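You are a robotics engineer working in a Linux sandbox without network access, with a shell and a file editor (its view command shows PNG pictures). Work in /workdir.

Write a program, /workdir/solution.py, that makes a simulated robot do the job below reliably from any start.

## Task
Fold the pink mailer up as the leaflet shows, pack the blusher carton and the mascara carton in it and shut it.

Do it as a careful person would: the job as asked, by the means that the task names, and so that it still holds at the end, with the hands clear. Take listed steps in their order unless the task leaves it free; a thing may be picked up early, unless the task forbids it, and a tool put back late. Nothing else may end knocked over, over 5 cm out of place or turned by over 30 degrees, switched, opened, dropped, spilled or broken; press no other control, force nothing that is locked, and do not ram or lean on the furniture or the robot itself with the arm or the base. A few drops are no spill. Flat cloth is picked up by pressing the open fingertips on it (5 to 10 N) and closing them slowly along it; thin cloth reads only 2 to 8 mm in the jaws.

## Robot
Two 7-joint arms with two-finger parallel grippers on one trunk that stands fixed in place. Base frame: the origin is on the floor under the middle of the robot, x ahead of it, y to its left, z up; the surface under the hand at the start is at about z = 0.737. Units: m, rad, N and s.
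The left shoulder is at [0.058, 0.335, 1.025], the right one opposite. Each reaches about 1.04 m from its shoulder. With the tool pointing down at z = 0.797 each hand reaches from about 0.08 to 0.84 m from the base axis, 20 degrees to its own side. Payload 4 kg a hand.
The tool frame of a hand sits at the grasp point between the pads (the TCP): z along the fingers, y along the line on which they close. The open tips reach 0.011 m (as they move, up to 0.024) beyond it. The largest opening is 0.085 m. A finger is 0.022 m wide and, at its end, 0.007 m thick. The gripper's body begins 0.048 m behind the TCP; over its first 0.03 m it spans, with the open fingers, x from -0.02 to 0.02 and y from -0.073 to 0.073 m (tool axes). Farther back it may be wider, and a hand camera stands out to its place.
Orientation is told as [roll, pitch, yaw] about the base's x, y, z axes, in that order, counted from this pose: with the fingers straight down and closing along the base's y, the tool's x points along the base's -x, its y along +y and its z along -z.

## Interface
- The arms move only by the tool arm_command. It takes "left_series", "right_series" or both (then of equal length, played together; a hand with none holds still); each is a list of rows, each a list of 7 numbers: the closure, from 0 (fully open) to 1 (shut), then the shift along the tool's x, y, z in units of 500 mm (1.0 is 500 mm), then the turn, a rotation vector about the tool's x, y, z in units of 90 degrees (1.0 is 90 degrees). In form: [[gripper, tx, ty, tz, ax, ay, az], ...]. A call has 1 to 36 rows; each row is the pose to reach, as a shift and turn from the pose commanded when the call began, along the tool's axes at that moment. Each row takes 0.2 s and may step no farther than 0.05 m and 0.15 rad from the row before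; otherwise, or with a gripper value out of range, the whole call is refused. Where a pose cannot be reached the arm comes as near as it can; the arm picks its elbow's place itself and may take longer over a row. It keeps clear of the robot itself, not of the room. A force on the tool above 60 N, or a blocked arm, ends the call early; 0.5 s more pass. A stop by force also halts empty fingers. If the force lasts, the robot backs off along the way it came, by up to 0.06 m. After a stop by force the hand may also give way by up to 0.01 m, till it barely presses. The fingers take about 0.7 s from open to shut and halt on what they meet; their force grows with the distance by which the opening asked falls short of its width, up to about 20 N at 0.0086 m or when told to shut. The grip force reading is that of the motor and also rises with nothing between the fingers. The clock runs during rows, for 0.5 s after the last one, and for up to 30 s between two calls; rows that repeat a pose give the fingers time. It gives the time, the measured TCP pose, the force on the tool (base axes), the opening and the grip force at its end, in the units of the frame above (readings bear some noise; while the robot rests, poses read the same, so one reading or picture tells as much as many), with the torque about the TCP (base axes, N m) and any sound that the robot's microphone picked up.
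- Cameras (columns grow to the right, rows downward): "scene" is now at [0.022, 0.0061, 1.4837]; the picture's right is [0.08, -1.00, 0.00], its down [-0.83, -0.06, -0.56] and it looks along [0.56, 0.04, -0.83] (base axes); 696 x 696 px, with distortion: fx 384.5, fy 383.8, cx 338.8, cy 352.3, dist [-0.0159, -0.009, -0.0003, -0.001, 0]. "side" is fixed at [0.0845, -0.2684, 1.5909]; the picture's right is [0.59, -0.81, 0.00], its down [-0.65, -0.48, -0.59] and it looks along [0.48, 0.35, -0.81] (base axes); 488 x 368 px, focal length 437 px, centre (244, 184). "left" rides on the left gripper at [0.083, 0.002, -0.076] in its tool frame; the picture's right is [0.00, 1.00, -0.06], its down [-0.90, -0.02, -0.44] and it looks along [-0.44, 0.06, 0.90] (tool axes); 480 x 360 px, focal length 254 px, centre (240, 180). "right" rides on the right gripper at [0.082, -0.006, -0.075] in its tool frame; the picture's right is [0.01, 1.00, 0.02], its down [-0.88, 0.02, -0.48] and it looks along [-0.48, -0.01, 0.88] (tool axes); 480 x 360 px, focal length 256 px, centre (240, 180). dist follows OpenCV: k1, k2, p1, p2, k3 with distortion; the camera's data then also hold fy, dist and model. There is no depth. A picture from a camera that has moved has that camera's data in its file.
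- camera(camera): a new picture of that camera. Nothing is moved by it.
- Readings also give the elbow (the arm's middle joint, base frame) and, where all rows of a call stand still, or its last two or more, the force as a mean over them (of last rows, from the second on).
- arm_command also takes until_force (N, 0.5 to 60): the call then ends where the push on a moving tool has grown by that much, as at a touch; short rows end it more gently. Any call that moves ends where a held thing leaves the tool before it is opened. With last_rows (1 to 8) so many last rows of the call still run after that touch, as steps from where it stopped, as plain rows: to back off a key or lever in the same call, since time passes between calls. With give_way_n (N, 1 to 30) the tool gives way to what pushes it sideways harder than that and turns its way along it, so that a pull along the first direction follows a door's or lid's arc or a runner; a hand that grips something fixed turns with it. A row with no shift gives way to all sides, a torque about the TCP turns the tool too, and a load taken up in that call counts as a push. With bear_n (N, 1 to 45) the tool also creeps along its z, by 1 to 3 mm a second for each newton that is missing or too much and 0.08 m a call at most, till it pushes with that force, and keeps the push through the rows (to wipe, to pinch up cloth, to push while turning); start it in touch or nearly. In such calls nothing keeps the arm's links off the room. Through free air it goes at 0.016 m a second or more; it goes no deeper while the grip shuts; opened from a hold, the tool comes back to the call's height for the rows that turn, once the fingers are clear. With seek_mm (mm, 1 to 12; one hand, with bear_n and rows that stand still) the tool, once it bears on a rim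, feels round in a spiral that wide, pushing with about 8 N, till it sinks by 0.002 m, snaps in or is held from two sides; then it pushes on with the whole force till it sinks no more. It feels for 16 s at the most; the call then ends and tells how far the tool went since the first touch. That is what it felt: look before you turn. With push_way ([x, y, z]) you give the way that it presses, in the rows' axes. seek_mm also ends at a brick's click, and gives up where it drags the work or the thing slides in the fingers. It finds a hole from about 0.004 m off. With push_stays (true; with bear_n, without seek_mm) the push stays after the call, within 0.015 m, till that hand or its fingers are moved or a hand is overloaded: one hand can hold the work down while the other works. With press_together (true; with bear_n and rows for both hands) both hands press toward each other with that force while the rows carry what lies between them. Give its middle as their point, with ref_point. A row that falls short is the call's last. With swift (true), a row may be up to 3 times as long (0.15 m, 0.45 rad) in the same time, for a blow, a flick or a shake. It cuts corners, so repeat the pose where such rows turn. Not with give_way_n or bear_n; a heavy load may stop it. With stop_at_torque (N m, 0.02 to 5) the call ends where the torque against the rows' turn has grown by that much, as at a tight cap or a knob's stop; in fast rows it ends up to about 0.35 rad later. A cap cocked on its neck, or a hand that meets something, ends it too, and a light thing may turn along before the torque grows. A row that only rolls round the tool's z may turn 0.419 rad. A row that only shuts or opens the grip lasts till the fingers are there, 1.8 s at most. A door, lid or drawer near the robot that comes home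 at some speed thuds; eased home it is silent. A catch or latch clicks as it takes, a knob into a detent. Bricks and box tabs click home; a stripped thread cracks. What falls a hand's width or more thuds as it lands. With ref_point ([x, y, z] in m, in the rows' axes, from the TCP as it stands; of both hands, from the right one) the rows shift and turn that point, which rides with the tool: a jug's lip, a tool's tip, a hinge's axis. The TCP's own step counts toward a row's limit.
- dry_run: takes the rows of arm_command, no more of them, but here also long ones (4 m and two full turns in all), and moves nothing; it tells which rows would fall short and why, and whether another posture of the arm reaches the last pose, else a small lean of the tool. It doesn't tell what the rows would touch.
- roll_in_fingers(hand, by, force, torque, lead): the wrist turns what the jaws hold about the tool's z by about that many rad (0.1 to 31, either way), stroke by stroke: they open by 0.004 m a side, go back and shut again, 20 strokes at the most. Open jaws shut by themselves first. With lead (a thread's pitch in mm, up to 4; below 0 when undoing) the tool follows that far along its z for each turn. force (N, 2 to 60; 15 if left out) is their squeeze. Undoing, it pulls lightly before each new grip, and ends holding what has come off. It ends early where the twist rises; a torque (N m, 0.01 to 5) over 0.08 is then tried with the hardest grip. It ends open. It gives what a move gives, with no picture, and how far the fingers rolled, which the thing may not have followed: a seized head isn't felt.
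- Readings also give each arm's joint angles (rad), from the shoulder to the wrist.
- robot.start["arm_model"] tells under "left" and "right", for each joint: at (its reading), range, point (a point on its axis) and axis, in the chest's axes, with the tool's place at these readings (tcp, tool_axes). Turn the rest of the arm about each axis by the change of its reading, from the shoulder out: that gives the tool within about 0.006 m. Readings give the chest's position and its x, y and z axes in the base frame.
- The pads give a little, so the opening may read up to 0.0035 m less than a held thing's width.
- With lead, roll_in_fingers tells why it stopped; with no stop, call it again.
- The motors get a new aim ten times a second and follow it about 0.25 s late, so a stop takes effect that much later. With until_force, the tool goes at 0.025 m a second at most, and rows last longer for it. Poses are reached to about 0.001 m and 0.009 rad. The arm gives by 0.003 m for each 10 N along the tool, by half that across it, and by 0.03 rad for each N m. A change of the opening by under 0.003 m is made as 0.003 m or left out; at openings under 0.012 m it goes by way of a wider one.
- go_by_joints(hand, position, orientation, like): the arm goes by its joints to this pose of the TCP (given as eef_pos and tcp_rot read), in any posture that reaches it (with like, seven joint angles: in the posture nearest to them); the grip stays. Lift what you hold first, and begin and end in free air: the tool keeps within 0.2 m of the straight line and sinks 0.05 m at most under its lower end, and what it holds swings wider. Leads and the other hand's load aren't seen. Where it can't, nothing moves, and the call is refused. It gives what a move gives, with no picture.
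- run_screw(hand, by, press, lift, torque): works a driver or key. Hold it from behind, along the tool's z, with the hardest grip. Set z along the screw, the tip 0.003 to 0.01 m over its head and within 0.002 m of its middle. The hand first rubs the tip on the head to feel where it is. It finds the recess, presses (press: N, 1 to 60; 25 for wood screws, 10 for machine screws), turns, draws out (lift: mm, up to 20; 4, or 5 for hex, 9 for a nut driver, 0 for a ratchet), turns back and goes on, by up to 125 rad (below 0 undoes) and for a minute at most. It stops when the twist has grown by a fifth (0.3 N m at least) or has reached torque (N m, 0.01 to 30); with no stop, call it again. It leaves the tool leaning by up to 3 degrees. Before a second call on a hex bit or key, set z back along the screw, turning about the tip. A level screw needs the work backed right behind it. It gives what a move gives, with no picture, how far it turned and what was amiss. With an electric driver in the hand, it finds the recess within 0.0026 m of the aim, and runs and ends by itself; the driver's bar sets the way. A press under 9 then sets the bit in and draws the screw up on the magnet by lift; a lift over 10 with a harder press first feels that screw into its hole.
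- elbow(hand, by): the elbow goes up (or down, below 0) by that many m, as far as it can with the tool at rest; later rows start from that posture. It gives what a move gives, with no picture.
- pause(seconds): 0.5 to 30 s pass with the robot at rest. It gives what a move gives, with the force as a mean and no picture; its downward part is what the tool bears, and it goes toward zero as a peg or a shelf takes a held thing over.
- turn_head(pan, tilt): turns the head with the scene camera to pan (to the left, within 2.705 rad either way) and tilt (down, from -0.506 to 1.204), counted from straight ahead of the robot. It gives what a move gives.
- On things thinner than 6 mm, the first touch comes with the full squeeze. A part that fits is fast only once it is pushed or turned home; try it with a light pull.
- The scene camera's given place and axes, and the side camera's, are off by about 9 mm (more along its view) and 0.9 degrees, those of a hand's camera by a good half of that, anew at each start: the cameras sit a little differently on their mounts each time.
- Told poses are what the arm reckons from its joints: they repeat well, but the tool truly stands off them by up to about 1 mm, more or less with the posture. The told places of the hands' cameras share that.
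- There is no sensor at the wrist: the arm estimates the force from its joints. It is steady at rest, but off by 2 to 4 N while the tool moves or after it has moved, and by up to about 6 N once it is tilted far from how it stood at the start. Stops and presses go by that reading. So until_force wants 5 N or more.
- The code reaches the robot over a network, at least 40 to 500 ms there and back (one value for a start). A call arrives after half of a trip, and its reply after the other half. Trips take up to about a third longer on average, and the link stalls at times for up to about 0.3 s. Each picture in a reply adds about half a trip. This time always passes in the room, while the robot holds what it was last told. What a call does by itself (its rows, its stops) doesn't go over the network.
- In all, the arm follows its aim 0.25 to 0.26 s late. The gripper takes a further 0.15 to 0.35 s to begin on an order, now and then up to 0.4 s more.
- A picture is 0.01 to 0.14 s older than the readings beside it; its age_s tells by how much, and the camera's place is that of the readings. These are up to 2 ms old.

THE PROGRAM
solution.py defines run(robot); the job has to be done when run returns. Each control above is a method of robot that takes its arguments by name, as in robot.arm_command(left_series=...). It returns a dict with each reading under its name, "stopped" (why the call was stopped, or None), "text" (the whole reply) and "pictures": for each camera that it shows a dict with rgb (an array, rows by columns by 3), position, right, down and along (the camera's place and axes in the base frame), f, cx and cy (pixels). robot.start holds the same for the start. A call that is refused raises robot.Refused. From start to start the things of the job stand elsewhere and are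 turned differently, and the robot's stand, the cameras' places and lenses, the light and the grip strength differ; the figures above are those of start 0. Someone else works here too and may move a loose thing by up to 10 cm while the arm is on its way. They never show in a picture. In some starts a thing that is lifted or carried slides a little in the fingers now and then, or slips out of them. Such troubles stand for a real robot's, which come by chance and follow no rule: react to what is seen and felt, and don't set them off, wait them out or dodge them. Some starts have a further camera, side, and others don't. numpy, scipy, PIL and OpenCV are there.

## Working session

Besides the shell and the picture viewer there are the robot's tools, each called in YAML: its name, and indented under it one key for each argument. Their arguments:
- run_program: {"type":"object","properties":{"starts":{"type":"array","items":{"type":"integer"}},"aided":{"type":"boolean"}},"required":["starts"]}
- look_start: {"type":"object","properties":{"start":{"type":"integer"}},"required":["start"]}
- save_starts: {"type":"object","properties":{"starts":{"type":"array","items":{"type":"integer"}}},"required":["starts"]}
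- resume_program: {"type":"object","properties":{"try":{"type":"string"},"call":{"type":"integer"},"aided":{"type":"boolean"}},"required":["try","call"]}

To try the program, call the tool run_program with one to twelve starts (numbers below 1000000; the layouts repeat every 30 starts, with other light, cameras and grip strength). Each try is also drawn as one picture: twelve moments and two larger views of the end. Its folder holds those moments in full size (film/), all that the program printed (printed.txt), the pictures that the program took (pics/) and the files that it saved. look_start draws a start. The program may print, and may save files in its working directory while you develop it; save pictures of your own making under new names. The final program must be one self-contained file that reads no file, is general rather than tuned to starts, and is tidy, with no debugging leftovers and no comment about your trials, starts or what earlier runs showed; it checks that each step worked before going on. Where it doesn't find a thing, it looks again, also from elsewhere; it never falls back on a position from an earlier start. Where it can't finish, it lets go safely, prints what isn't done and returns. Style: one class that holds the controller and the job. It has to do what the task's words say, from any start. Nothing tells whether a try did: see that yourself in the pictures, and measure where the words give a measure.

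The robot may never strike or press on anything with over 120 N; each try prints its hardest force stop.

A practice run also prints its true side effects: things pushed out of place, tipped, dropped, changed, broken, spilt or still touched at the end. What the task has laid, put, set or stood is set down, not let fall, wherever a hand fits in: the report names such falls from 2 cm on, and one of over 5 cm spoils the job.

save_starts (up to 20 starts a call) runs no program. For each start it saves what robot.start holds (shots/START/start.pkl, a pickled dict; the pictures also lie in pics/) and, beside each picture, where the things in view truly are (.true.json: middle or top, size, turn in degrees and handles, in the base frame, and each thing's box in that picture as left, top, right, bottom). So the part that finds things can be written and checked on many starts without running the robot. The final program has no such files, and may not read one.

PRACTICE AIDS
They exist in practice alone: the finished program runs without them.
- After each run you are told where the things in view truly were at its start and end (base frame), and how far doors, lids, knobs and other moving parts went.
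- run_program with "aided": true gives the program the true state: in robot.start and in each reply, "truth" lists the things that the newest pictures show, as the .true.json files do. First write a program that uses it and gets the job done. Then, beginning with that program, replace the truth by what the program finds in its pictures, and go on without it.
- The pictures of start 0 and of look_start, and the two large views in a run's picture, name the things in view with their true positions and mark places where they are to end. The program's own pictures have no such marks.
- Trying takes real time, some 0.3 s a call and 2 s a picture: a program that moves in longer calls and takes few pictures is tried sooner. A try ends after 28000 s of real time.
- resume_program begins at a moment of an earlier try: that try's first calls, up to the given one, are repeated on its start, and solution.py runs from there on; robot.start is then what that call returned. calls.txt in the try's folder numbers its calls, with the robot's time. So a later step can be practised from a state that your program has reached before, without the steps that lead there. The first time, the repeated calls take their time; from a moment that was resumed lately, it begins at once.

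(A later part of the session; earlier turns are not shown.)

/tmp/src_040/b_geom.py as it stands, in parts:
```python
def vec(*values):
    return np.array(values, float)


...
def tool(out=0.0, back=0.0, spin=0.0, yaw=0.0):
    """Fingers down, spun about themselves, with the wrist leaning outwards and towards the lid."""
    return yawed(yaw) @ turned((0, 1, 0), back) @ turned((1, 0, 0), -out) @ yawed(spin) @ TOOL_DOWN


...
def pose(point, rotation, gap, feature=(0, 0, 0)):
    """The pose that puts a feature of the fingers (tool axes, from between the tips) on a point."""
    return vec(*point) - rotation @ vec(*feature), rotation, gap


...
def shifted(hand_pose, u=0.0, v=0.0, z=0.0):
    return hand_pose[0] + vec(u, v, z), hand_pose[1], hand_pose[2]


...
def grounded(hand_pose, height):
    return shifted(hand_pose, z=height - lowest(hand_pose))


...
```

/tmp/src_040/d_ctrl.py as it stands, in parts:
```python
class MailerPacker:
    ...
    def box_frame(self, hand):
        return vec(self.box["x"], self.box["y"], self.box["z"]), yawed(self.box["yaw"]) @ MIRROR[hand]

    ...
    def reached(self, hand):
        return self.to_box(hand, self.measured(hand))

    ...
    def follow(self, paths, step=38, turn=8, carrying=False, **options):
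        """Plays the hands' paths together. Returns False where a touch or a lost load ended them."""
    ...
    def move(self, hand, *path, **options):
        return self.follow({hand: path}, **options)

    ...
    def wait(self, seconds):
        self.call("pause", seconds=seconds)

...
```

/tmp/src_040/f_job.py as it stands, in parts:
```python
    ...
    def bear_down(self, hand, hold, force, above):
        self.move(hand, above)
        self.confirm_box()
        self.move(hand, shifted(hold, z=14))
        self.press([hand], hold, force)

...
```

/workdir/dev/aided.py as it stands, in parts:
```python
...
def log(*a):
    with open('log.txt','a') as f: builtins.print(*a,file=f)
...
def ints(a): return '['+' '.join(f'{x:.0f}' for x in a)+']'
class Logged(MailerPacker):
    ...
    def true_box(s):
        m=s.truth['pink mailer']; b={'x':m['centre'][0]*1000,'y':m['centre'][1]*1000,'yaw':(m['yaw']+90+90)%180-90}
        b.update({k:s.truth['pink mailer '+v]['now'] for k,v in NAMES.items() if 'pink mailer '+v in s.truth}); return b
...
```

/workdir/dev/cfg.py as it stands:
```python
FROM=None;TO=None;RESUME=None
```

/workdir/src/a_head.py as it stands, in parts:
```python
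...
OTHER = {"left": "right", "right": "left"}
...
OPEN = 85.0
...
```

```bash
cd /workdir && cat src/e_look.py src/g_pack.py src/h_top.py src/z_run.py
```

```text
    def lift_hands(self):
        """Takes both hands up to where they hide nothing on the table."""
        self.follow({hand: [self.to_box(hand, (MIRROR[hand] @ READY, TOOL_DOWN, OPEN))] for hand in HANDS})

    def ready_arms(self):
        """Lifts the hands clear of everything and brings both arms into their working posture."""
        self.follow({hand: [shifted(self.aimed(hand), z=max(0, READY[2] - self.aim[hand][0][2]))] for hand in HANDS})
        for hand in HANDS:
            self.call("go_by_joints", hand=hand, position=(MIRROR[hand] @ READY / 1000).tolist(),
                      orientation=[0.0, 0.0, 0.0], like=POSTURE)
            self.adopt_measured()

    # ---------------------------------------------------------------- looking

    def state(self):
        return {**self.mounts, **self.box}

    def believe(self, state):
        self.mounts = {key: state[key] for key in self.mounts}
        self.box = {key: state[key] for key in self.box}

    def view(self, camera):
        view = dict(self.call("camera", camera=camera)["pictures"][camera], camera=camera)
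        hands = {hand: (*self.measured(hand), vec(*self.readings[hand + "_elbow"]) * 1000) for hand in HANDS}
        view["clear"] = clear_of_hands(view, self.mounts, hands)
        return view

    def survey(self):
        """Finds the flat mailer, calibrates the cameras on it and feels the table's height."""
        self.ready_arms()
        if self.tries:
            self.call("turn_head", pan=(0.0, 0.3, -0.3)[(self.tries - 1) % 3], tilt=1.0)
        views = [self.view(camera) for camera in CAMERAS]
        state, share = calibrate(views, locate_box(views[0], self.state()))
        if share < 0.6:
            raise RuntimeError("the mailer is not in sight")
        self.believe({**self.state(), "x": state["x"], "y": state["y"], "yaw": 0.0})
        for station in (pose((0, 130, 200), tool(), 0), pose((40, 200, 170), tool(30, 0, 90), 0), watch_pose()):
            self.move_both(station)
            views += [self.view(hand) for hand in HANDS]
        state, share = calibrate(views, state)
        if share < 0.8:
            raise RuntimeError("the views of the mailer do not agree")
        self.believe(state)
        for name in CARTONS:
            self.cartons[name] = measure_carton(views[0], state, name)
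        self.press_blank()
        state["z"] += np.mean([self.reached(hand)[0][2] for hand in HANDS]) - 2.6
        self.believe(fit(views, box_faces, state, {**PLACE, **MOUNTS}, (4, 3, 3))[0])
        self.confirm_box()
        self.choose_workplace()
        self.drag(HANDS)

    def look(self, folds=None):
        """Updates the mailer's place and folds; where it is not found, looks for it anew and from higher up."""
        folds = folds or {}
        for _ in range(2):
            views = [self.view(camera) for camera in CAMERAS]
            state, share = track_box(views, self.state(), folds)
            for guess in (folds, {}):
                if share < 0.75:
                    found = locate_box(views[0], {**self.state(), **guess})
                    anew = track_box(views, {**self.state(), **{key: found[key] for key in PLACE}}, folds)
                    state, share = max((state, share), anew, key=lambda result: result[1])
            if share > 0.6:
                return self.believe(state)
            self.lift_hands()
        raise RuntimeError("the mailer is not recognised")

    def confirm_box(self):
        """Checks just before a touch that the mailer still lies where it was seen."""
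        view, state = self.view("scene"), self.state()
        mark_pink(view, state)
        found, share = fit([view], box_faces, state, {"x": 6, "y": 6, "yaw": 3}, (9, 6, 4, 3))
        moved = np.linalg.norm([found[key] - state[key] for key in PLACE])
        if (share < 0.5 or moved > 7) and self.tries < TRIES - 2:
            raise RuntimeError("the mailer is no longer where it was seen")

    def see_carton(self, name, cameras, inside=False):
        floor = {**self.state(), "z": self.box["z"] + 3 * inside}
        for camera in cameras:
            view = self.view(camera)
            view["clear"] &= clear_of_box(view, self.state(), inside)
            self.cartons[name] = measure_carton(view, floor, name, inside)
            if self.cartons[name]:
                return True
        return False

    def look_into_box(self, hand, name):
        above = pose((0, 0, 140), tool(), 60)
        if self.aimed(hand)[0][1] > 80:
            self.move(hand, shifted(above, -35, 170, 45), shifted(above, -35, 0, 35))
        self.move(hand, above)
        return self.see_carton(name, (hand, "scene"), inside=True)

    def find_carton(self, name):
        """Looks for a carton, after a setback also in the mailer, and returns the hand that is nearer to it."""
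        if self.tries and self.look_into_box(self.near_hand(), name):
            return self.near_hand()
        self.lift_hands()
        if not self.see_carton(name, CAMERAS if self.tries < 2 else CAMERAS[::-1]):
            raise RuntimeError(f"the {name} is not in sight")
        return "left" if self.cartons[name]["y"] > self.box["y"] else "right"

    def carton_corners(self, name):
        origin, axes = self.box_frame("left")
        return ((carton_faces(self.cartons[name])[0] - origin) @ axes)[:, :2]

    def is_inside(self, name):
        return (abs(self.carton_corners(name).mean(0)) < (52, 88)).all()

    def lies_behind(self, name, u):
        """Whether a carton lies in the mailer behind a line and out of the way of the lid's wings."""
        if self.cartons[name] is None:
            return False
        corners = self.carton_corners(name)
        return self.is_inside(name) and corners[:, 0].min() > u and abs(corners[:, 1]).max() < 69

    def near_hand(self):
        return "left" if self.box["y"] > 0 else "right"

    # ---------------------------------------------------------------- packing

    def over_carton(self, hand, name, height, gap):
        """The pose over a carton in which the jaws close across the mascara or along the blusher."""
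        carton = self.cartons[name]
        origin, axes = self.box_frame(hand)
        along = axes.T @ yawed(carton["yaw"])[:, 0]
        spin = np.degrees(np.arctan2(along[1], along[0])) + (0 if name == "mascara" else 90)
        return pose(axes.T @ (vec(carton["x"], carton["y"], carton["z"] + height) - origin),
                    tool(spin=(spin + 14) % 180 - 14), gap)

    def pick_carton(self, hand, name):
        if not self.is_inside(name):
            self.move(hand, self.over_carton(hand, name, 130, OPEN), self.over_carton(hand, name, 70, OPEN))
            if not self.see_carton(name, [hand]) or \
                    np.linalg.norm(self.over_carton(hand, name, 70, OPEN)[0] - self.aimed(hand)[0]) > 25:
                raise RuntimeError(f"the {name} is no longer where it was seen")
        span = self.cartons[name]["width" if name == "mascara" else "length"]
        wide = min(OPEN, span + (12 if self.is_inside(name) else 30))
        self.move(hand, *[self.over_carton(hand, name, 70, wide)] * 2)
        if not self.move(hand, self.over_carton(hand, name, GRIP_HEIGHT + tip_reach(span) - tip_reach(wide), wide),
                         step=5, until_force=8):
            raise RuntimeError(f"the fingers met something on their way down to the {name}")
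        for gap in np.arange(span + 3, span - 10, -3.05):
            if self.set_gap(hand, gap) > gap + 2:
                return
        raise RuntimeError(f"the fingers missed the {name}")

    def carry(self, hand, *path):
        if not self.move(hand, *path, step=22, carrying=True):
            raise RuntimeError("the carton slipped out of the fingers")

    def set_down(self, hand, goal, short=0):
        """Lowers the held carton short of its goal, slides it there and lets go, unless it lands too high."""
        landing = shifted(goal, -short)
        self.move(hand, shifted(landing, z=min(24, self.aimed(hand)[0][2] - goal[0][2])), landing,
                  step=5, until_force=8, carrying=True)
        if self.reached(hand)[0][2] > goal[0][2] + 9:
            return False
        self.move(hand, shifted(self.aimed(hand), short), step=4)
        self.set_gap(hand, min(OPEN, self.measured(hand)[2] + 8))
        self.move(hand, shifted(self.aimed(hand), z=25), step=8)
        self.move(hand, shifted(self.aimed(hand), z=60))
        return True

    def place_carton(self, hand, name, u):
        """Sets the held carton down in the mailer, or back on the table if it does not go in."""
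        goal = pose((u, 0, GRIP_HEIGHT + 3), tool(spin=90 if name == "mascara" else 0), self.aimed(hand)[2])
        beside = shifted(goal, -30 - u, 195, 12)
        way_in = [beside, shifted(beside, z=66), shifted(goal, -30 - u, 0, 78), shifted(goal, z=72)]
        if self.is_inside(name):
            self.carry(hand, shifted(self.aimed(hand), z=22), shifted(goal, z=22))
        else:
            self.carry(hand, shifted(self.aimed(hand), z=15), *way_in)
        if not self.set_down(hand, goal, 0 if name == "mascara" else 9):
            self.carry(hand, *way_in[::-1])
            self.set_down(hand, shifted(beside, 30, 0, -15))
            raise RuntimeError(f"the {name} did not go down into the mailer")

    def push_back(self, hand, start, end):
        """Pushes what lies in the box towards the back wall with the sides of both fingers."""
        pusher = pose((start - 11, 0, 7), tool(), 50)
        self.move(hand, shifted(pusher, z=85), shifted(pusher, z=30))
        if self.move(hand, pusher, step=5, until_force=8):
            self.move(hand, shifted(pusher, end - start), step=5)
        self.move(hand, shifted(self.aimed(hand), -4, 0, 4), shifted(self.aimed(hand), -8, 0, 85))

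    def pack(self, name):
        """The mascara goes along the back wall and the blusher before it, clear of the flap's way."""
        hand = self.find_carton(name)
        if self.tries >= TRIES - 2 and self.is_inside(name):
            return
        u, limit = (0, -18) if name == "mascara" else (-8, -43)
        if not self.lies_behind(name, limit):
            self.pick_carton(hand, name)
            self.confirm_box()
            self.place_carton(hand, name, u)
            self.look_into_box(hand, name)
        if name == "mascara" and self.lies_behind(name, limit):
            limit = 15
            self.push_back(hand, max(self.carton_corners(name)[:, 0].min() - 12, -26), 26)
            self.look_into_box(hand, name)
        if not self.lies_behind(name, limit):
            raise RuntimeError(f"the {name} does not lie in its place")

    # ---------------------------------------------------------------- the job

    def persist(self, action, folds=None, is_done=None):
        """Repeats an action till it runs through or, where it folds, till a look shows that it worked."""
        for self.tries in range(TRIES):
            trouble = None
            try:
                self.straighten()
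                action()
            except (RuntimeError, self.robot.Refused) as error:
                trouble = error
            if self.workplace is not None:
                self.withdraw()
                self.look(folds)
            if is_done() if folds else trouble is None:
                return
            trouble = trouble or "the fold did not take"
            print(f"Setback: {trouble}.")
        raise RuntimeError(trouble)

    def make_back_wall(self):
        self.persist(lambda: self.fold_back_wall(self.near_hand()),
                     {"back": 87, "lid": -28, "left back ear": -26, "right back ear": -26},
                     lambda: self.box["back"] > 70)

    def make_front_wall(self):
        self.workplace[0] = max(self.workplace[0] + 30, 410)
        self.persist(lambda: self.fold_front_wall(OTHER[self.near_hand()]),
                     {"front": 86, "left front ear": -20, "right front ear": -20},
                     lambda: self.box["front"] > 65)

    def make_ears(self, hand):
        ears = {hand + " front ear": -1, hand + " back ear": 1}

        def action():
            self.hold_base(OTHER[hand])
            for ear, end in ears.items():
                if self.box[ear] < 72:
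                    self.fold_ear(hand, end)

        self.persist(action, dict.fromkeys(ears, 85), lambda: min(self.box[ear] for ear in ears) >= 72)

    def make_side_wall(self, hand):
        clicks = self.clicks
        hinges = [f"{hand} {part}" for part in ("outer", "top", "inner")]
        raised, rolled = dict(zip(hinges, (48, 44, 6))), dict(zip(hinges, (90, 92, 87)))
        hold = partial(self.hold_side_wall if self.locked else self.hold_base, OTHER[hand])

        def raise_it():
            hold()
            for end in () if self.locked else (1, -1):
                self.square_wall(hand, end)
            self.raise_side_wall(hand)

        def roll_it():
            hold()
            self.roll_inner_wall(hand)

        def is_locked():
            return self.clicks > clicks or self.tries > 2 and min(self.box[hinge] for hinge in hinges) > 75

        self.persist(raise_it, raised, lambda: self.box[hand + " outer"] > 33)
        self.persist(roll_it, rolled, is_locked)
        self.locked.append(hand)
        self.box.update({**rolled, "front": 89, "back": 89, hand + " front ear": 89, hand + " back ear": 89})

    def make_wing(self, hand):
        if self.box["lid"] < -21:
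            self.persist(lambda: self.raise_lid(hand), {"lid": -13}, lambda: self.box["lid"] > -24)
        self.persist(lambda: self.fold_wing(hand), {hand + " wing": 92}, lambda: self.box[hand + " wing"] > 84)

    def make_flap(self):
        self.persist(lambda: self.fold_flap(self.near_hand()), {"lid": -33, "flap": 48}, lambda: self.box["flap"] > 30)

    def shut(self):
        self.persist(lambda: self.tuck_lid(self.near_hand()), {"lid": 91, "flap": 88},
                     lambda: self.box["lid"] > (80 if self.tries else 85))

    def let_go(self):
        try:
            self.withdraw()
        except (RuntimeError, self.robot.Refused) as error:
            print(f"The hands could not be drawn clear: {error}.")

    def steps(self):
        return [("find the mailer", partial(self.persist, self.survey)),
                ("fold up the back wall", self.make_back_wall),
                ("fold up the front wall", self.make_front_wall),
                *[(f"fold in the {hand} ears", partial(self.make_ears, hand)) for hand in HANDS],
                *[(f"lock the {hand} side wall", partial(self.make_side_wall, hand)) for hand in HANDS],
                *[(f"fold the {hand} wing", partial(self.make_wing, hand)) for hand in HANDS],
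                ("fold the flap", self.make_flap),
                *[(f"pack the {name}", partial(self.persist, partial(self.pack, name))) for name in CARTONS],
                ("shut the lid", self.shut)]

    def run(self):
        steps = self.steps()
        for index, (_, step) in enumerate(steps):
            try:
                step()
            except (RuntimeError, self.robot.Refused) as error:
                self.let_go()
                print(f"Stopped: {error}. Not done: {', '.join(task for task, _ in steps[index:])}.")
                return
        print("The mailer is folded, packed and shut.")


def run(robot):
    MailerPacker(robot).run()
```

```bash
cd /workdir && cat tr.sh; ./tr.sh 041_start46 54 74 | cut -c1-230; cat runs/041_start14/log.txt | tail -32 | cut -c1-220
```

```text
#!/bin/sh
# tr.sh run from to hand(L|R)
awk -v a=$2 -v b=$3 '{n=substr($1,2)+0; if(n>=a&&n<=b)print}' runs/$1/trace.txt | if [ "$4" = L ]; then sed -E 's/ R\[[^]]*\] g[^ ]* f\[[^]]*\]//'; elif [ "$4" = R ]; then sed -E 's/ L\[[^]]*\] g[^ ]* f\[[^]]*\]//'; else cat; fi | sed -E 's/ t[0-9]+ [a-z ]+ ([LR]\[)/ \1/' | cut -c1-170
#57 L[29 63 85] g0.0/18 f[-1 4 3] R[-81 29 81] g85.0/0 f[-2 -0 1]  |off [-0 -0 -0]
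#58 L[29 48 65] g0.0/18 f[0 4 2] R[-81 29 81] g85.0/0 f[-2 -0 1]  |off [-0 -0 -0]
#60 L[29 33 19] g0.0/18 f[0 4 4] R[-81 29 81] g85.0/0 f[-2 0 1]  |off [-0 -0 -0]
#61 L[30 33 4] g0.0/18 f[-2 9 28] R[-81 29 81] g85.0/0 f[-2 0 1] B=84 |off [1 -1 -0]
#62 L[30 33 4] g0.0/18 f[-2 9 28] R[-81 30 18] g85.0/0 f[-2 0 2]  |off [1 -1 -0]
#63 L[32 32 4] g0.0/18 f[1 7 26] R[-69 31 2] g85.0/0 f[-6 2 -0]  |off [4 -1 1]
#64 L[32 32 4] g0.0/18 f[1 7 26] R[-67 29 11] g85.0/0 f[-5 -1 1] F=3 |off [5 -2 1]
#65 L[33 32 4] g0.0/17 f[1 6 25] R[-28 22 61] g85.0/0 f[-2 -0 0] F=0 |off [5 -2 2]
#66 L[33 32 4] g0.0/18 f[1 7 26] R[-27 16 49] g20.4/0 f[-3 -1 0]  |off [5 -2 2]
#67 L[33 32 4] g0.0/18 f[1 7 25] R[2 24 27] g20.4/0 f[-2 0 0]  |off [5 -2 2]
#68 L[33 32 4] g0.0/18 f[1 6 25] R[2 24 28] g20.4/0 f[-2 0 0]  |off [5 -2 2]
#69 L[33 32 4] g0.0/18 f[1 6 26] R[-63 44 117] g20.4/0 f[-2 -0 1]  |off [5 -2 2]
#70 L[1 191 189] g0.0/17 f[-0 3 2] R[-0 190 190] g0.0/15 f[-3 -0 1]  |off [2 -0 2]
#74 L[28 63 85] g0.0/18 f[-1 4 1] R[-81 30 80] g85.0/0 f[-1 -0 -1]  |off [1 -0 0]
#177 t370 side wall rO=50 rT=47 rI=6 |off [-0 -1 -0] moved [0 -0 -0] q0.88 cf 0.89/1
   ! 191 ['heard: click']
#198 t416 side wall rFE=89 rBE=89 rO=90 rT=94 rI=85 |off [0 0 -0] moved [-0 -1 0] q0.88 rBE~83 cf 0.89/1
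#212 t445 left wing B=91 LID=-11 |off [0 -0 -0] moved [1 0 0] q0.93 cf 0.85/1
#227 t474 left wing lW=92 |off [-1 -1 -1] moved [3 1 0] q0.93 cf 0.92/1
#242 t505 right wing rW=91 |off [-0 -0 0] moved [3 -0 0] q0.93 cf 0.91/1
#261 t540 flap LID=-34 T=47 |off [0 0 0] moved [0 1 0] q0.92 cf 0.89/2 0.90/2
  mascara scene [136 269] y109 err [-0 -1 -0 -2 -2] 
  mascara left [135 271] y109 err [-1 2 -0 -5 -1] 
  mascara left [5 -4] y90 err [3 -1 0 1 -7] 
  mascara left [42 -4] y91 err [3 -1 1 1 -7] 
#289 t591 mascara  |off [-1 -0 -0] moved [19 1 0] q0.91 cf 0.91/2
#301 t610 blusher  |off [-1 0 -0] moved [1 -0 0] q0.94 cf 0.86/1
  blusher scene [121 -263] y63 err [-1 1 -0 1 1] 
  blusher right [123 -263] y62 err [1 0 -0 -0 -2] 
   ! 313 ['stopped in row 13 (right hand): the force on the tool changed by as much as was asked; the commanded pose now ']
#323 t650 blusher  |off [-1 -0 -0] moved [0 0 0] q0.93 cf 0.99/2
>> Setback: the blusher did not go down into the mailer.
  no blusher scene  mascara[21 -3 13]y-90t0 blusher[0 -195 9]y-90t0
  blusher scene [0 -196] y89 err [2 -1 -1 0 -1] 
  blusher right [-1 -195] y90 err [1 0 0 -1 -2] 
   ! 339 ['stopped in row 14 (right hand): the force on the tool changed by as much as was asked; the commanded pose now ']
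#349 t694 blusher  |off [-1 0 -0] moved [1 1 -0] q0.92 cf 0.98/1
>> Setback: the blusher did not go down into the mailer.
  no blusher scene  mascara[21 -3 13]y-90t0 blusher[2 -196 9]y-90t0
  blusher right [3 -196] y90 err [2 -0 0 -1 -3] 
  blusher right [1 -195] y90 err [0 1 0 -0 -2] 
  blusher right [-5 0] y90 err [3 1 0 1 -2] 
#375 t734 blusher  |off [-0 0 -0] moved [0 -0 0] q0.94 cf 0.97/1
#391 t768 lid LID=92 T=88 |off [0 0 0] moved [-4 -1 -0] q0.94 cf 0.97/1
>> The mailer is folded, packed and shut.
 mascara[30 -3 13]y-90t0 blusher[-9 -1 12]y-90t0 clicks 2
```

```bash
cd /workdir && cat dev/t_catch.py; python dev/t_catch.py runs/041_start* runs/040_start* | cut -c1-200; ./tr.sh 041_start46 155 167 | cut -c1-200
```

```text
import sys,pickle,glob; sys.path.insert(0,'/workdir')
import numpy as np, types
src=open('/workdir/solution.py').read(); S=types.ModuleType('S'); exec(src,S.__dict__)
for run in sys.argv[1:]:
    H=pickle.load(open(f'{run}/hist.pkl','rb')); c=S.MailerPacker.__new__(S.MailerPacker)
    def P(h,hand): c.readings=h; c.box=h['box']; return c.reached(hand)
    H=[h for h in H if 'left_eef_pos' in h and 'box' in h]
    for a,b,d in zip(H,H[1:],H[2:]):
        for hand in S.HANDS:
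            p,q,r=P(a,hand),P(b,hand),P(d,hand)
            ang=np.degrees(np.linalg.norm(S.Rotation.from_matrix(p[1].T@q[1]).as_rotvec()))
            if p[2]>80 and S.lowest(p)<4 and S.lowest(q)<5 and ang>20:
                T={t['name'][12:]:t['now'] for t in b.get('truth') or [] if 'now' in t and 0.9<abs(t['now'])<15}
                print(run[-11:],a['n'],a['tag'][:5],hand[0],f"low {S.lowest(p):.1f} {S.lowest(q):.1f} f",S.ints(a[hand+'_force']),S.ints(b[hand+'_force']),*[f'{v:.0f}' for v in T.values()])
041_start10 34 back  l low -0.8 0.1 f [8 3 1] [8 3 -2] -1 2 3
041_start10 64 front r low 0.3 0.1 f [-7 0 1] [-6 -2 -0] 8
041_start10 127 side  l low -0.1 0.5 f [2 10 0] [1 8 -0] 5 5
041_start10 165 side  r low 0.1 0.3 f [1 -6 3] [-1 -6 2] 2 3 2
041_start11 34 back  l low -0.2 -0.2 f [6 3 1] [4 3 -0] -1 2 3
041_start11 64 front r low 0.2 0.2 f [-9 -2 2] [-7 0 4] 8
041_start11 128 side  l low -0.1 0.5 f [-2 10 1] [-2 7 -0] 5 5
041_start11 166 side  r low 0.2 0.2 f [0 -8 4] [-2 -7 2] 3 3 1
041_start12 35 back  l low 0.1 0.7 f [8 3 1] [6 2 -2] -2 2 3
041_start12 66 front r low -0.1 -0.0 f [-7 2 -2] [-0 1 -3] 8
041_start12 131 side  l low -0.2 -0.2 f [-1 10 2] [-2 9 -0] 5 4
041_start12 169 side  r low -0.0 0.6 f [0 -6 -0] [-1 -4 1] 3 3 2
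041_start14 33 back  l low 0.2 -0.0 f [8 4 1] [5 5 1] 2 3
041_start14 63 front r low 0.4 0.0 f [-6 -2 2] [-5 -2 2] 5
041_start14 128 side  l low 0.1 -0.3 f [-1 12 5] [-2 8 3] 4 4
041_start14 166 side  r low 0.2 0.0 f [1 -7 2] [2 -5 0] 2 3 2
041_start15 34 back  l low 0.1 0.0 f [7 4 -2] [6 3 -1] -1 2 3
041_start15 65 front r low 0.1 0.1 f [-10 -2 2] [-4 -2 0] 8
041_start15 131 side  l low -0.2 -0.2 f [-1 10 1] [-1 8 -0] 3 3 2
041_start15 169 side  r low -0.0 0.1 f [0 -9 1] [-5 -6 0] 2 2 2
041_start18 33 back  r low 0.3 0.5 f [6 -1 -0] [5 -3 3] -1 2 3
041_start18 62 front l low -0.1 0.0 f [-7 1 1] [-4 -3 -2] 6
041_start18 126 side  l low -0.3 0.2 f [1 9 3] [-0 6 -1] 4 4
041_start18 163 side  r low 0.4 0.4 f [-1 -6 3] [-0 -3 5] 2 2 3
041_start19 35 back  l low 0.7 0.2 f [10 2 -1] [7 3 0] -3 2 2
041_start19 66 front r low 0.2 0.4 f [-10 -2 3] [-5 -1 0] 9
041_start19 132 side  l low 0.2 0.2 f [-1 9 4] [-1 8 2] 4 4
041_start19 170 side  r low 0.2 0.2 f [-0 -6 1] [-2 -5 2] 3 3 2
041_start31 35 back  l low 0.3 0.2 f [10 2 -1] [7 2 -0] 2 3
041_start31 65 front r low 0.1 0.0 f [-9 -0 5] [-4 1 2] 8
041_start31 129 side  l low 0.4 -0.1 f [-2 11 2] [1 5 2] 5 4
041_start31 166 side  r low 0.3 0.0 f [0 -7 5] [0 -5 3] 3 3 2
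041_start33 34 back  r low 0.4 0.0 f [10 -2 -1] [6 -2 -2] -1 2 3
041_start33 64 front l low -0.1 -0.3 f [-9 2 5] [-6 1 2] 9
041_start33 130 side  l low -0.0 0.6 f [1 12 2] [-1 12 3] 5 4
041_start33 170 side  r low 0.1 -0.0 f [0 -11 4] [-0 -6 1] 4 4
041_start37 33 back  r low 0.0 -0.1 f [5 -3 0] [6 -3 -0] -1 2 3
041_start37 63 front l low -0.1 -0.0 f [-10 3 3] [-4 2 1] 9
041_start37 127 side  l low 0.1 -0.2 f [-1 10 1] [-2 9 0] 5 4
041_start37 164 side  r low -0.1 0.1 f [-2 -6 4] [-1 -5 2] 2 2 3
041_start46 34 back  l low 0.7 0.5 f [4 3 -1] [3 2 1] 2 3
041_start46 63 front r low 0.2 1.3 f [-6 -2 -0] [-5 1 1] 3
041_start46 80 front r low 0.6 0.1 f [-8 -1 2] [-5 -0 1] 3
041_start46 98 front r low -0.1 0.2 f [-8 -2 5] [-4 0 5] 1
041_start46 116 front r low -0.2 0.1 f [-8 -1 6] [-5 -4 5] 1
041_start46 144 front r low -0.0 0.9 f [-7 -4 4] [-6 -2 1] 3
041_start46 161 front r low 0.2 0.3 f [-8 -3 2] [-6 -1 1] 5
041_start46 236 side  l low -0.1 0.3 f [0 10 3] [-1 7 1] 3 3 2
041_start46 273 side  r low -0.1 0.8 f [-4 -5 3] [-3 -1 1] 2 2 3
/041_start9 36 back  l low 0.4 0.3 f [8 1 1] [4 1 2] 2 3
/041_start9 66 front r low 0.1 0.1 f [-7 -2 3] [-4 2 3] 5
/041_start9 131 side  l low 0.3 0.4 f [-0 9 4] [0 7 3] 3 3 2
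/041_start9 168 side  r low 0.0 0.3 f [-2 -4 4] [-0 -2 1] 2 2 3
040_start13 33 back  r low 0.2 0.4 f [8 -4 -1] [6 -3 -0] 2 3
040_start13 63 front l low -0.4 -0.1 f [-12 2 6] [-5 0 4] 9
040_start13 126 side  l low 0.0 -0.1 f [0 12 3] [-1 9 1] 5 4
040_start13 164 side  r low 0.1 0.1 f [0 -8 7] [1 -5 3] 2 3 2
/040_start2 58 back  l low 0.1 0.2 f [8 2 2] [4 2 3] 2 3
/040_start2 89 front r low 0.2 0.0 f [-11 0 3] [-6 -2 0] 8
/040_start2 155 side  l low -0.0 0.1 f [-0 12 3] [-1 9 2] 4 4
/040_start2 193 side  r low 0.2 0.6 f [-1 -7 -0] [-1 -4 -1] 2 2 2
/040_start4 35 back  l low 0.7 0.4 f [11 2 0] [8 1 1] -2 2 3
/040_start4 66 front r low 0.1 -0.1 f [-9 -1 1] [-8 -1 1] 8
/040_start4 131 side  l low 0.3 0.2 f [-2 8 6] [-2 4 5] 4 4
/040_start4 169 side  r low 0.3 0.2 f [0 -7 1] [1 -5 1] 2 3 2
/040_start6 34 back  r low 0.1 -0.2 f [9 -4 0] [6 -2 1] -1 2 2
/040_start6 64 front l low -0.0 0.1 f [-6 2 2] [-2 1 2] 7
/040_start6 129 side  l low 0.0 0.6 f [0 12 1] [2 10 2] 4 4
/040_start6 166 side  r low 0.1 0.2 f [-1 -8 2] [0 -2 1] 2 3 2
#155 L[28 63 85] g0.0/18 f[-0 3 2] R[-80 30 81] g85.0/0 f[-2 2 1]  |off [-0 1 0]
#156 L[29 48 64] g0.0/18 f[-1 4 4] R[-80 30 81] g85.0/0 f[-2 2 1]  |off [-0 1 0]
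#158 L[28 34 18] g0.0/18 f[-0 3 2] R[-80 30 81] g85.0/0 f[-2 2 1]  |off [-0 1 0]
#159 L[30 33 4] g0.0/18 f[-1 6 24] R[-80 30 81] g85.0/0 f[-2 2 1]  |off [1 -0 0]
#160 L[30 33 4] g0.0/18 f[-1 6 25] R[-80 31 17] g85.0/0 f[-2 1 2]  |off [1 -0 0]
#161 L[32 33 4] g0.0/17 f[-1 5 24] R[-69 32 2] g85.0/1 f[-8 3 2]  |off [4 -1 1]
#162 L[32 33 4] g0.0/17 f[-0 5 24] R[-67 30 10] g85.0/1 f[-6 1 1] F=5 |off [4 -1 1]
#163 L[33 32 4] g0.0/18 f[2 4 23] R[-31 23 61] g85.0/1 f[-8 2 3] F=64 |off [7 -2 2]
#164 L[33 32 4] g0.0/18 f[2 4 23] R[-29 17 49] g20.8/2 f[-7 2 3] F=100 |off [7 -2 2]
#165 L[33 32 4] g0.0/18 f[1 3 23] R[1 24 34] g20.8/2 f[-7 0 15] F=142 lFE=-15 rFE=-15 |off [8 -2 3]
#166 L[33 32 4] g0.0/17 f[1 3 23] R[3 24 32] g20.8/1 f[-6 0 12] F=146 lFE=-26 rFE=-26 |off [8 -3 3]
#167 L[33 32 4] g0.0/18 f[1 4 24] R[-63 45 118] g20.0/0 f[-2 -1 1] F=87 lFE=-12 rFE=-12 |off [8 -3 3]
```

```bash
cd /workdir && ./tr.sh 041_start14 272 316 | cut -c1-200
```

```text
#272 L[1 1 80] g23.8/22 f[-1 1 -1] R[-94 296 336] g84.8/0 f[1 -0 2]  |off [0 0 0]
#273 L[1 0 8] g23.8/22 f[-0 0 1] R[-95 296 336] g84.8/0 f[1 -0 2]  |off [0 0 0]
#274 L[1 0 8] g23.8/22 f[-0 0 1] R[-95 296 336] g84.8/0 f[1 -0 2]  |off [0 0 0]
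#275 L[1 0 8] g31.7/0 f[-0 -0 1] R[-95 296 336] g84.8/0 f[1 -0 2]  |off [1 0 0]
#276 L[1 -0 34] g31.7/0 f[-0 2 -1] R[-95 296 336] g84.8/0 f[1 0 2]  |off [1 0 0]
#277 L[1 0 93] g31.7/0 f[-1 0 -2] R[-95 296 336] g84.8/0 f[1 -0 2]  |off [1 0 0]
#278 L[1 -0 139] g60.7/0 f[-0 1 -1] R[-95 296 336] g84.8/0 f[1 -0 2]  |off [1 0 0]
#280 L[-26 0 37] g49.5/0 f[-1 2 -1] R[-95 296 336] g84.8/0 f[1 -0 2]  |off [1 0 0]
#281 L[-27 0 7] g49.5/0 f[-1 1 -0] R[-95 296 336] g84.8/0 f[1 -0 2]  |off [1 0 0]
#282 L[16 1 6] g49.5/0 f[-1 1 0] R[-95 296 336] g84.8/0 f[1 -0 2]  |off [18 1 0]
#283 L[8 0 91] g49.5/0 f[-0 1 -0] R[-95 296 336] g84.8/0 f[1 -0 2]  |off [18 1 0]
#284 L[1 -0 139] g60.7/0 f[1 2 -1] R[-95 296 336] g84.8/0 f[1 -0 1]  |off [18 1 0]
#286 L[0 190 189] g0.0/35 f[-0 3 -0] R[-0 190 189] g0.0/36 f[1 -1 1]  |off [18 1 0]
#290 L[-19 84 86] g35.6/0 f[1 2 -0] R[-20 190 189] g0.0/36 f[1 -0 1]  |off [-1 -0 -0]
#292 L[-20 85 42] g35.6/0 f[0 1 -0] R[-20 190 189] g0.0/36 f[1 -0 1]  |off [-1 -0 -0]
#293 L[-19 85 40] g9.6/43 f[0 1 -0] R[-20 190 189] g0.0/36 f[1 -0 1]  |off [-1 1 -0]
#294 L[-19 85 40] g9.6/44 f[-0 1 7] R[-20 190 189] g0.0/35 f[2 -1 1]  |off [0 -0 -0]
#295 L[-16 84 41] g9.6/44 f[3 2 10] R[25 190 189] g0.0/35 f[1 -1 1]  |off [3 -1 0]
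#296 L[-20 84 40] g9.6/44 f[-1 1 7] R[25 190 189] g0.0/35 f[1 -1 1]  |off [0 -1 0]
#297 L[-19 85 37] g34.3/0 f[-2 0 0] R[25 190 189] g0.0/35 f[1 -0 1]  |off [0 -0 0]
#298 L[0 189 188] g0.0/34 f[-1 2 -0] R[-0 190 189] g0.0/36 f[1 -0 0]  |off [0 -0 0]
#302 L[-61 297 335] g85.0/0 f[-1 0 -0] R[-64 301 337] g85.0/0 f[0 0 1]  |off [-1 0 -0]
#304 L[-61 297 335] g85.0/0 f[-1 0 -0] R[120 263 69] g85.0/0 f[2 -1 2]  |off [-1 0 -0]
#306 L[-61 297 335] g85.0/0 f[-1 0 -0] R[123 264 70] g85.0/0 f[1 -1 2]  |off [-1 0 -0]
#307 L[-61 297 335] g85.0/0 f[-1 0 -0] R[123 264 12] g85.0/0 f[1 1 1]  |off [-1 0 -0]
#308 L[-61 297 335] g85.0/0 f[-1 0 -0] R[123 264 7] g71.3/0 f[1 1 2]  |off [-1 0 -0]
#309 L[-61 297 335] g85.0/0 f[-1 0 -0] R[123 264 6] g68.3/0 f[1 1 2]  |off [-1 0 -0]
#310 L[-61 297 335] g85.0/0 f[-1 0 -0] R[122 264 6] g67.7/16 f[1 1 2]  |off [-1 0 -0]
#312 L[-61 297 335] g85.0/0 f[-1 1 -0] R[-8 1 82] g67.7/17 f[-0 -0 1]  |off [-1 0 -0]
#313 L[-61 297 335] g85.0/0 f[-1 1 -0] R[-17 0 27] g67.7/17 f[2 -1 1]  |off [-1 0 -0]
#314 L[-61 297 335] g85.0/0 f[-1 1 -0] R[-31 195 22] g67.7/17 f[1 -1 1]  |off [-1 0 -0]
#315 L[-61 297 335] g85.0/0 f[-1 1 -0] R[-1 195 7] g67.7/17 f[1 1 1]  |off [-1 0 -0]
#316 L[-61 297 335] g85.0/0 f[-1 1 -0] R[-1 196 7] g67.7/16 f[1 1 1]  |off [-1 0 -0]
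```

```bash
cd /workdir && cat dev/aided.py dev/resume.py mk.sh
```

```text
import pickle, traceback, builtins
NAMES={'front':'front wall','back':'back wall','lid':'lid','flap':'tuck flap'}
for s_ in HANDS: NAMES.update({f'{s_} front ear':f'{s_} front ear',f'{s_} back ear':f'{s_} back ear',f'{s_} wing':f'{s_} lid wing',f'{s_} outer':f'{s_} outer wall',f'{s_} top':f'{s_} wall top',f'{s_} inner':f'{s_} inner wall'})
def short(k): return {'front':'F','back':'B','lid':'LID','flap':'T'}.get(k) or k[0]+''.join(w[0].upper() for w in k.split()[1:])
def log(*a):
    with open('log.txt','a') as f: builtins.print(*a,file=f)
np.set_printoptions(precision=0,suppress=True,linewidth=200)
def ints(a): return '['+' '.join(f'{x:.0f}' for x in a)+']'
class Logged(MailerPacker):
    def __init__(s,robot):
        s.n=0; s.hist=[]; s.truth={}; s.shown={}; s.tag=''
        if 'left_eef_pos' not in robot.start: robot.start=robot.pause(seconds=0.5)
        super().__init__(robot); s.take(robot.start,'start',{})
    def take(s,r,control,a):
        for t in r.get('truth') or []: s.truth[t['name']]=dict(t,n=s.n)
        s.hist.append(dict({k:v for k,v in r.items() if k!='pictures'},n=s.n,control=control,tag=s.tag,camera=a.get('camera'),box=dict(s.box)))
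    def call(s,control,**a):
        r=super().call(control,**a); s.n+=1; s.take(r,control,a)
        if control!='camera':
            extra=[l[:110] for l in r['text'].split('\n') if l and not l.startswith(('t:','left_','right_','chest','head','left joints','right joints','stops so far'))]
            if extra and control=='arm_command': log('   !',s.n,extra)
            with open('trace.txt','a') as f: builtins.print(f'#{s.n} t{r["t"]:.0f} {s.tag}',*[s.handtext(h) for h in HANDS],s.status('trace'),file=f)
        return r
    def handtext(s,h):
        p,R,g=s.reached(h); return f"{h[0].upper()}{ints(p)} g{g:.1f}/{s.readings[h+'_gripper_force']:.0f} f{ints(s.box_frame(h)[1].T@s.readings[h+'_force'])}"
    def true_box(s):
        m=s.truth['pink mailer']; b={'x':m['centre'][0]*1000,'y':m['centre'][1]*1000,'yaw':(m['yaw']+90+90)%180-90}
        b.update({k:s.truth['pink mailer '+v]['now'] for k,v in NAMES.items() if 'pink mailer '+v in s.truth}); return b
    def status(s,key='log'):
        if 'pink mailer' not in s.truth: return ''
        b=s.true_box(); shown=s.shown.setdefault(key,{})
        new={k:b[k] for k in NAMES if k in b and abs(b[k]-shown.get(k,0))>2.5}; shown.update(new); m=s.truth['pink mailer']
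        return ' '.join(f'{short(k)}={a:.0f}' for k,a in new.items())+f" |off {ints([b[k]-s.box[k] for k in ('x','y','yaw')])}"+(f" tilt{m['tilt']}" if m['tilt'] else '')
    def carton_text(s):
        b=s.true_box(); out=''
        for k in ('mascara','blusher'):
            t=s.truth.get(k+' carton')
            if t: out+=f" {k}{ints(yawed(-b['yaw'])@(vec(*t['centre'])*1000-(b['x'],b['y'],s.box['z'])))}y{t['yaw']-b['yaw']:.0f}t{t['tilt']}"
        return out
    def note(s,tag,hands=HANDS): log(f'#{s.n} t{s.readings["t"]:.0f} {tag}',*[s.handtext(h) for h in hands],s.status())
    def save(s): pickle.dump(s.hist,open('hist.pkl','wb'))
    def look(s,folds=None):
        b0=dict(s.box); super().look(folds)
        if 'pink mailer' in s.truth:
            b=s.true_box(); log(f'#{s.n} t{s.readings["t"]:.0f} {s.tag}',s.status(),'moved',ints([s.box[k]-b0[k] for k in PLACE]),f'q{FITS[-1][1]:.2f}',*[f'{short(k)}~{s.box[k]:.0f}' for k in NAMES if k in b and abs(s.box[k]-b[k])>4.5],'cf',*CONF)
        else: log(f'#{s.n} t{s.readings["t"]:.0f} {s.tag}',ints([s.box[k] for k in PLACE]),*[f'{short(k)}~{s.box[k]:.0f}' for k in folds or []],f'q{FITS[-1][1]:.2f}','cf',*CONF)
        CONF.clear()
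    def confirm_box(s):
        try: super().confirm_box()
        finally: CONF.append(f'{FITS[-1][1]:.2f}/{np.linalg.norm([FITS[-1][0][k]-s.box[k] for k in PLACE]):.0f}')
    def choose_workplace(s):
        super().choose_workplace(); m=s.truth.get('pink mailer')
        log('survey',ints([s.box[k] for k in ('x','y','z','yaw')]),'->',ints(s.workplace),s.status(),f"dz{m['foot_top_z'][0]*1000-s.box['z']:.1f}" if m else '','q',*[f'{q:.2f}' for _,q in FITS[-7:]],ints(map(s.load,HANDS)))
    def see_carton(s,name,*a,**k):
        r=super().see_carton(name,*a,**k); camera=s.hist[-1]['camera']; c=s.cartons[name]; t=s.truth.get(name+' carton')
        if not r: log('  no',name,camera,s.carton_text() if t else '')
        else: log(' ',name,camera,ints(s.carton_corners(name).mean(0)),f"y{(c['yaw']-s.box['yaw'])%180:.0f}",*(['err',ints([c['x']-t['centre'][0]*1000,c['y']-t['centre'][1]*1000,(c['yaw']-t['yaw']+90)%180-90,c['length']-t['size'][0]*1000,c['width']-t['size'][1]*1000]),f"tilt{t['tilt']}"*bool(t['tilt'])] if t else []))
        return r
    def steps(s):
        def wrap(task,step):
            def go():
                s.tag=' '.join(task.split()[-2:]).replace('the ',''); step()
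                s.marks[task]=(s.n,copy.deepcopy({k:getattr(s,k) for k in ('box','mounts','cartons','locked','workplace','aim')}))
            return task,go
        L=[wrap(*x) for x in super().steps()]
        if RESUME: s.__dict__.update(pickle.loads(RESUME)); exec(globals().get('PRE',''))
        return L[FROM:TO]
import copy
FITS=[]; CONF=[]; _fit=fit
def fit(*a,**k):
    r=_fit(*a,**k); FITS.append(r); return r
def print(*a): builtins.print(*a); log('>>',*a)
def run(robot):
    c=Logged(robot); c.marks={}
    try: c.run()
    except Exception: log('CRASH',c.tag,traceback.format_exc()[-600:])
    finally:
        c.save(); pickle.dump(c.marks,open('marks.pkl','wb'))
        if c.truth: log(c.carton_text(),'clicks',c.clicks)
"""usage: resume.py rundir step_index [to] -> writes dev/cfg.py, prints the call number"""
import sys,pickle
M=list(pickle.load(open(f'/workdir/runs/{sys.argv[1]}/marks.pkl','rb')).items()); i=int(sys.argv[2]); task,(n,st)=M[i-1]
open('/workdir/dev/cfg.py','w').write(f"FROM={i};TO={sys.argv[3] if len(sys.argv)>3 else None};RESUME={pickle.dumps(st)!r}\n"); print('after',task,'call',n)
# usage: sh mk.sh dev/aided.py dev/m_x.py  -> solution.py ; no args -> final
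cat src/[a-h]_*.py "$@" > solution.py; [ $# = 0 ] && cat src/z_run.py >> solution.py; python -m py_compile solution.py && wc -l solution.py
```

```bash
cd /workdir && python dev/resume.py 041_start46 2 3 && cat > dev/x_catch.py <<'EOF'

def exp(s,hand):
    pad=OPEN/2; hold=pose((27,32,5.5),tool(30,-4),0)
    s.follow({hand:[pose((-70,100,180),tool(0,-3,90,5),OPEN),pose((-80,30,80),tool(0,-3,90,5),OPEN)],OTHER[hand]:[shifted(hold,-15,70,150),shifted(hold,0,30,80)]})
    s.bear_down(OTHER[hand],hold,26,shifted(hold,0,15,60))
    def F(): return f"{s.true_box()['front']:.1f}"
    def st():
        f=s.box_frame(hand)[1].T@s.readings[hand+'_force']; p=s.reached(hand); c=p[0]+p[1]@vec(11,pad,0)
        return f"F{F()} c[{c[0]-du():.1f} {c[1]:.1f} {c[2]:.1f}] f{ints(f)}"
    def du(): return s.true_box()['x']-s.box['x']
    def variant(name,press=8,lean0=3,lean1=5.8,yaw=5,turn=8.4,roll=28,h=-0.5,split=False):
        e=vec(-114+du(),16,0)
        def at(off,a,hh): return grounded(pose(e+vec(-off,0,0),tool(a,-(lean0+(lean1-lean0)*a/roll),90,yaw),OPEN,(11,pad,0)),hh)
        s.move(hand,at(7,0,14)); s.move(hand,at(7,0,h),at(-press,0,h),step=5); out=[st()]
        if split:
            for a in (4,8,12,16,22,28): s.move(hand,at(-press,a,h+0.5),turn=turn); out.append(st())
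        else:
            s.move(hand,*[at(-press,a,h+0.5) for a in (8,16,24,roll)],turn=turn); out.append(st())
            s.wait(2); out.append(F())
        s.move(hand,at(10,roll,3),at(10,0,14),step=8); out.append('rest '+F())
        if s.true_box()['front']>0.4:
            s.move(hand,at(-14,0,14),at(-14,0,1),at(-14,0,14),step=5); out.append(F())
        log(name,' | '.join(out),f'du{du():.1f}')
    variant('plain'); variant('split',split=True); variant('slow',turn=2.1); variant('lean0',lean0=1,lean1=1.5); variant('lean12',lean1=14)
    variant('yaw12',yaw=12); variant('press5',press=5); variant('press12',press=12); variant('deep',h=-3); variant('plain')
    raise Exception('end')
Logged.fold_front_wall=exp
EOF
sh mk.sh dev/aided.py dev/cfg.py dev/x_catch.py
```

```text
after fold up the back wall call 46
1331 solution.py
```

resume_program:
  try: "041_start46"
  call: 46
  aided: true

```text
start 46: the program ran to its end; ended at 251 s after 77 calls; force stops 0; side effects: mailer is still touched; mailer left dust is still touched; picture: runs/042_start46/film.png
truly, at the start (base frame, m): pink mailer middle [0.38, 0.098, 0.735], turned -59.0 degrees; blusher carton middle [0.58, -0.208, 0.743], turned -86.0 degrees; pink mailer inside top [0.383, 0.1, 0.737], turned -59.0 degrees; mascara carton middle [0.554, 0.386, 0.743], turned -63.0 degrees; pink mailer right inner wall middle [0.478, -0.064, 0.735], turned to -0.0 degrees (shut 90.0, open 0.0); pink mailer right wall top middle [0.46, -0.035, 0.735], turned to -0.0 degrees (shut 90.0, open 0.0); pink mailer left lid wing middle [0.468, 0.268, 0.735], turned to 0.0 degrees (shut 90.0, open 0.0); pink mailer right outer wall middle [0.442, -0.005, 0.735], turned to -0.0 degrees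 (shut 90.0, open 0.0); pink mailer right back ear middle [0.505, 0.048, 0.735], turned to 0.0 degrees (shut 90.0, open 0.0); pink mailer tuck flap middle [0.587, 0.223, 0.735], turned to -0.0 degrees (shut 90.0, open 0.0); pink mailer right front ear middle [0.366, -0.037, 0.735], turned to -0.0 degrees (shut 90.0, open 0.0); pink mailer left back ear middle [0.394, 0.232, 0.735], turned to 0.0 degrees (shut 90.0, open 0.0); pink mailer lid middle [0.52, 0.183, 0.735], turned to -0.0 degrees (shut 90.0, open 0.0); pink mailer right lid wing middle [0.572, 0.097, 0.735], turned to 0.0 degrees (shut 90.0, open 0.0); pink mailer back wall middle [0.451, 0.141, 0.735], turned to -0.0 degrees (shut 90.0, open 0.0); pink mailer left inner wall middle [0.282, 0.259, 0.735], turned to -0.0 degrees (shut 90.0, open 0.0)
truly, at the end (base frame, m): pink mailer middle [0.425, 0.031, 0.735], turned -80.0 degrees; blusher carton middle [0.58, -0.208, 0.743], turned -86.0 degrees; pink mailer inside top [0.429, 0.032, 0.737], turned -80.0 degrees; mascara carton middle [0.554, 0.386, 0.743], turned -63.0 degrees; pink mailer front wall middle [0.344, 0.017, 0.735], turned to -0.0 degrees (shut 90.0, open 0.0); pink mailer back wall middle [0.481, 0.041, 0.767], turned to 81.3 degrees (shut 90.0, open 0.0); pink mailer left back ear middle [0.471, 0.146, 0.764], turned to -23.6 degrees (shut 90.0, open 0.0); pink mailer left outer wall middle [0.405, 0.149, 0.735], turned to 0.0 degrees (shut 90.0, open 0.0); pink mailer right front ear middle [0.363, -0.089, 0.735], turned to 0.0 degrees (shut 90.0, open 0.0); pink mailer lid middle [0.515, 0.046, 0.838], turned to -28.2 degrees (shut 90.0, open 0.0); pink mailer left wall top middle [0.399, 0.184, 0.735], turned to 0.5 degrees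 (shut 90.0, open 0.0); pink mailer left lid wing middle [0.498, 0.145, 0.838], turned to 0.5 degrees (shut 90.0, open 0.0); pink mailer right outer wall middle [0.446, -0.087, 0.735], turned to 0.0 degrees (shut 90.0, open 0.0); pink mailer left front ear middle [0.327, 0.123, 0.735], turned to 0.0 degrees (shut 90.0, open 0.0); pink mailer left inner wall middle [0.393, 0.217, 0.736], turned to -0.0 degrees (shut 90.0, open 0.0); pink mailer right wall top middle [0.452, -0.122, 0.735], turned to 0.5 degrees (shut 90.0, open 0.0)
truly, parts that move: pink mailer right inner wall turns from 90 (shut) to 0 (open) degrees: -0 at the start, -0 to -0 on the way, -0 at the end; pink mailer right wall top turns from 90 (shut) to 0 (open) degrees: -0 at the start, -0 to 0.5 on the way, 0.5 at the end; pink mailer left lid wing turns from 90 (shut) to 0 (open) degrees: 0 at the start, -0.3 to 3.3 on the way, 0.5 at the end; pink mailer right outer wall turns from 90 (shut) to 0 (open) degrees: -0 at the start, -0 to -0 on the way, 0 at the end; pink mailer right back ear turns from 90 (shut) to 0 (open) degrees: 0 at the start, -44.3 to 0 on the way, -23.6 at the end; pink mailer tuck flap turns from 90 (shut) to 0 (open) degrees: -0 at the start, -0 to -0 on the way, -0 at the end; pink mailer right front ear turns from 90 (shut) to 0 (open) degrees: -0 at the start, -0 to -0 on the way, 0 at the end; pink mailer left back ear turns from 90 (shut) to 0 (open) degrees: 0 at the start, -44.3 to 0 on the way, -23.6 at the end
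```

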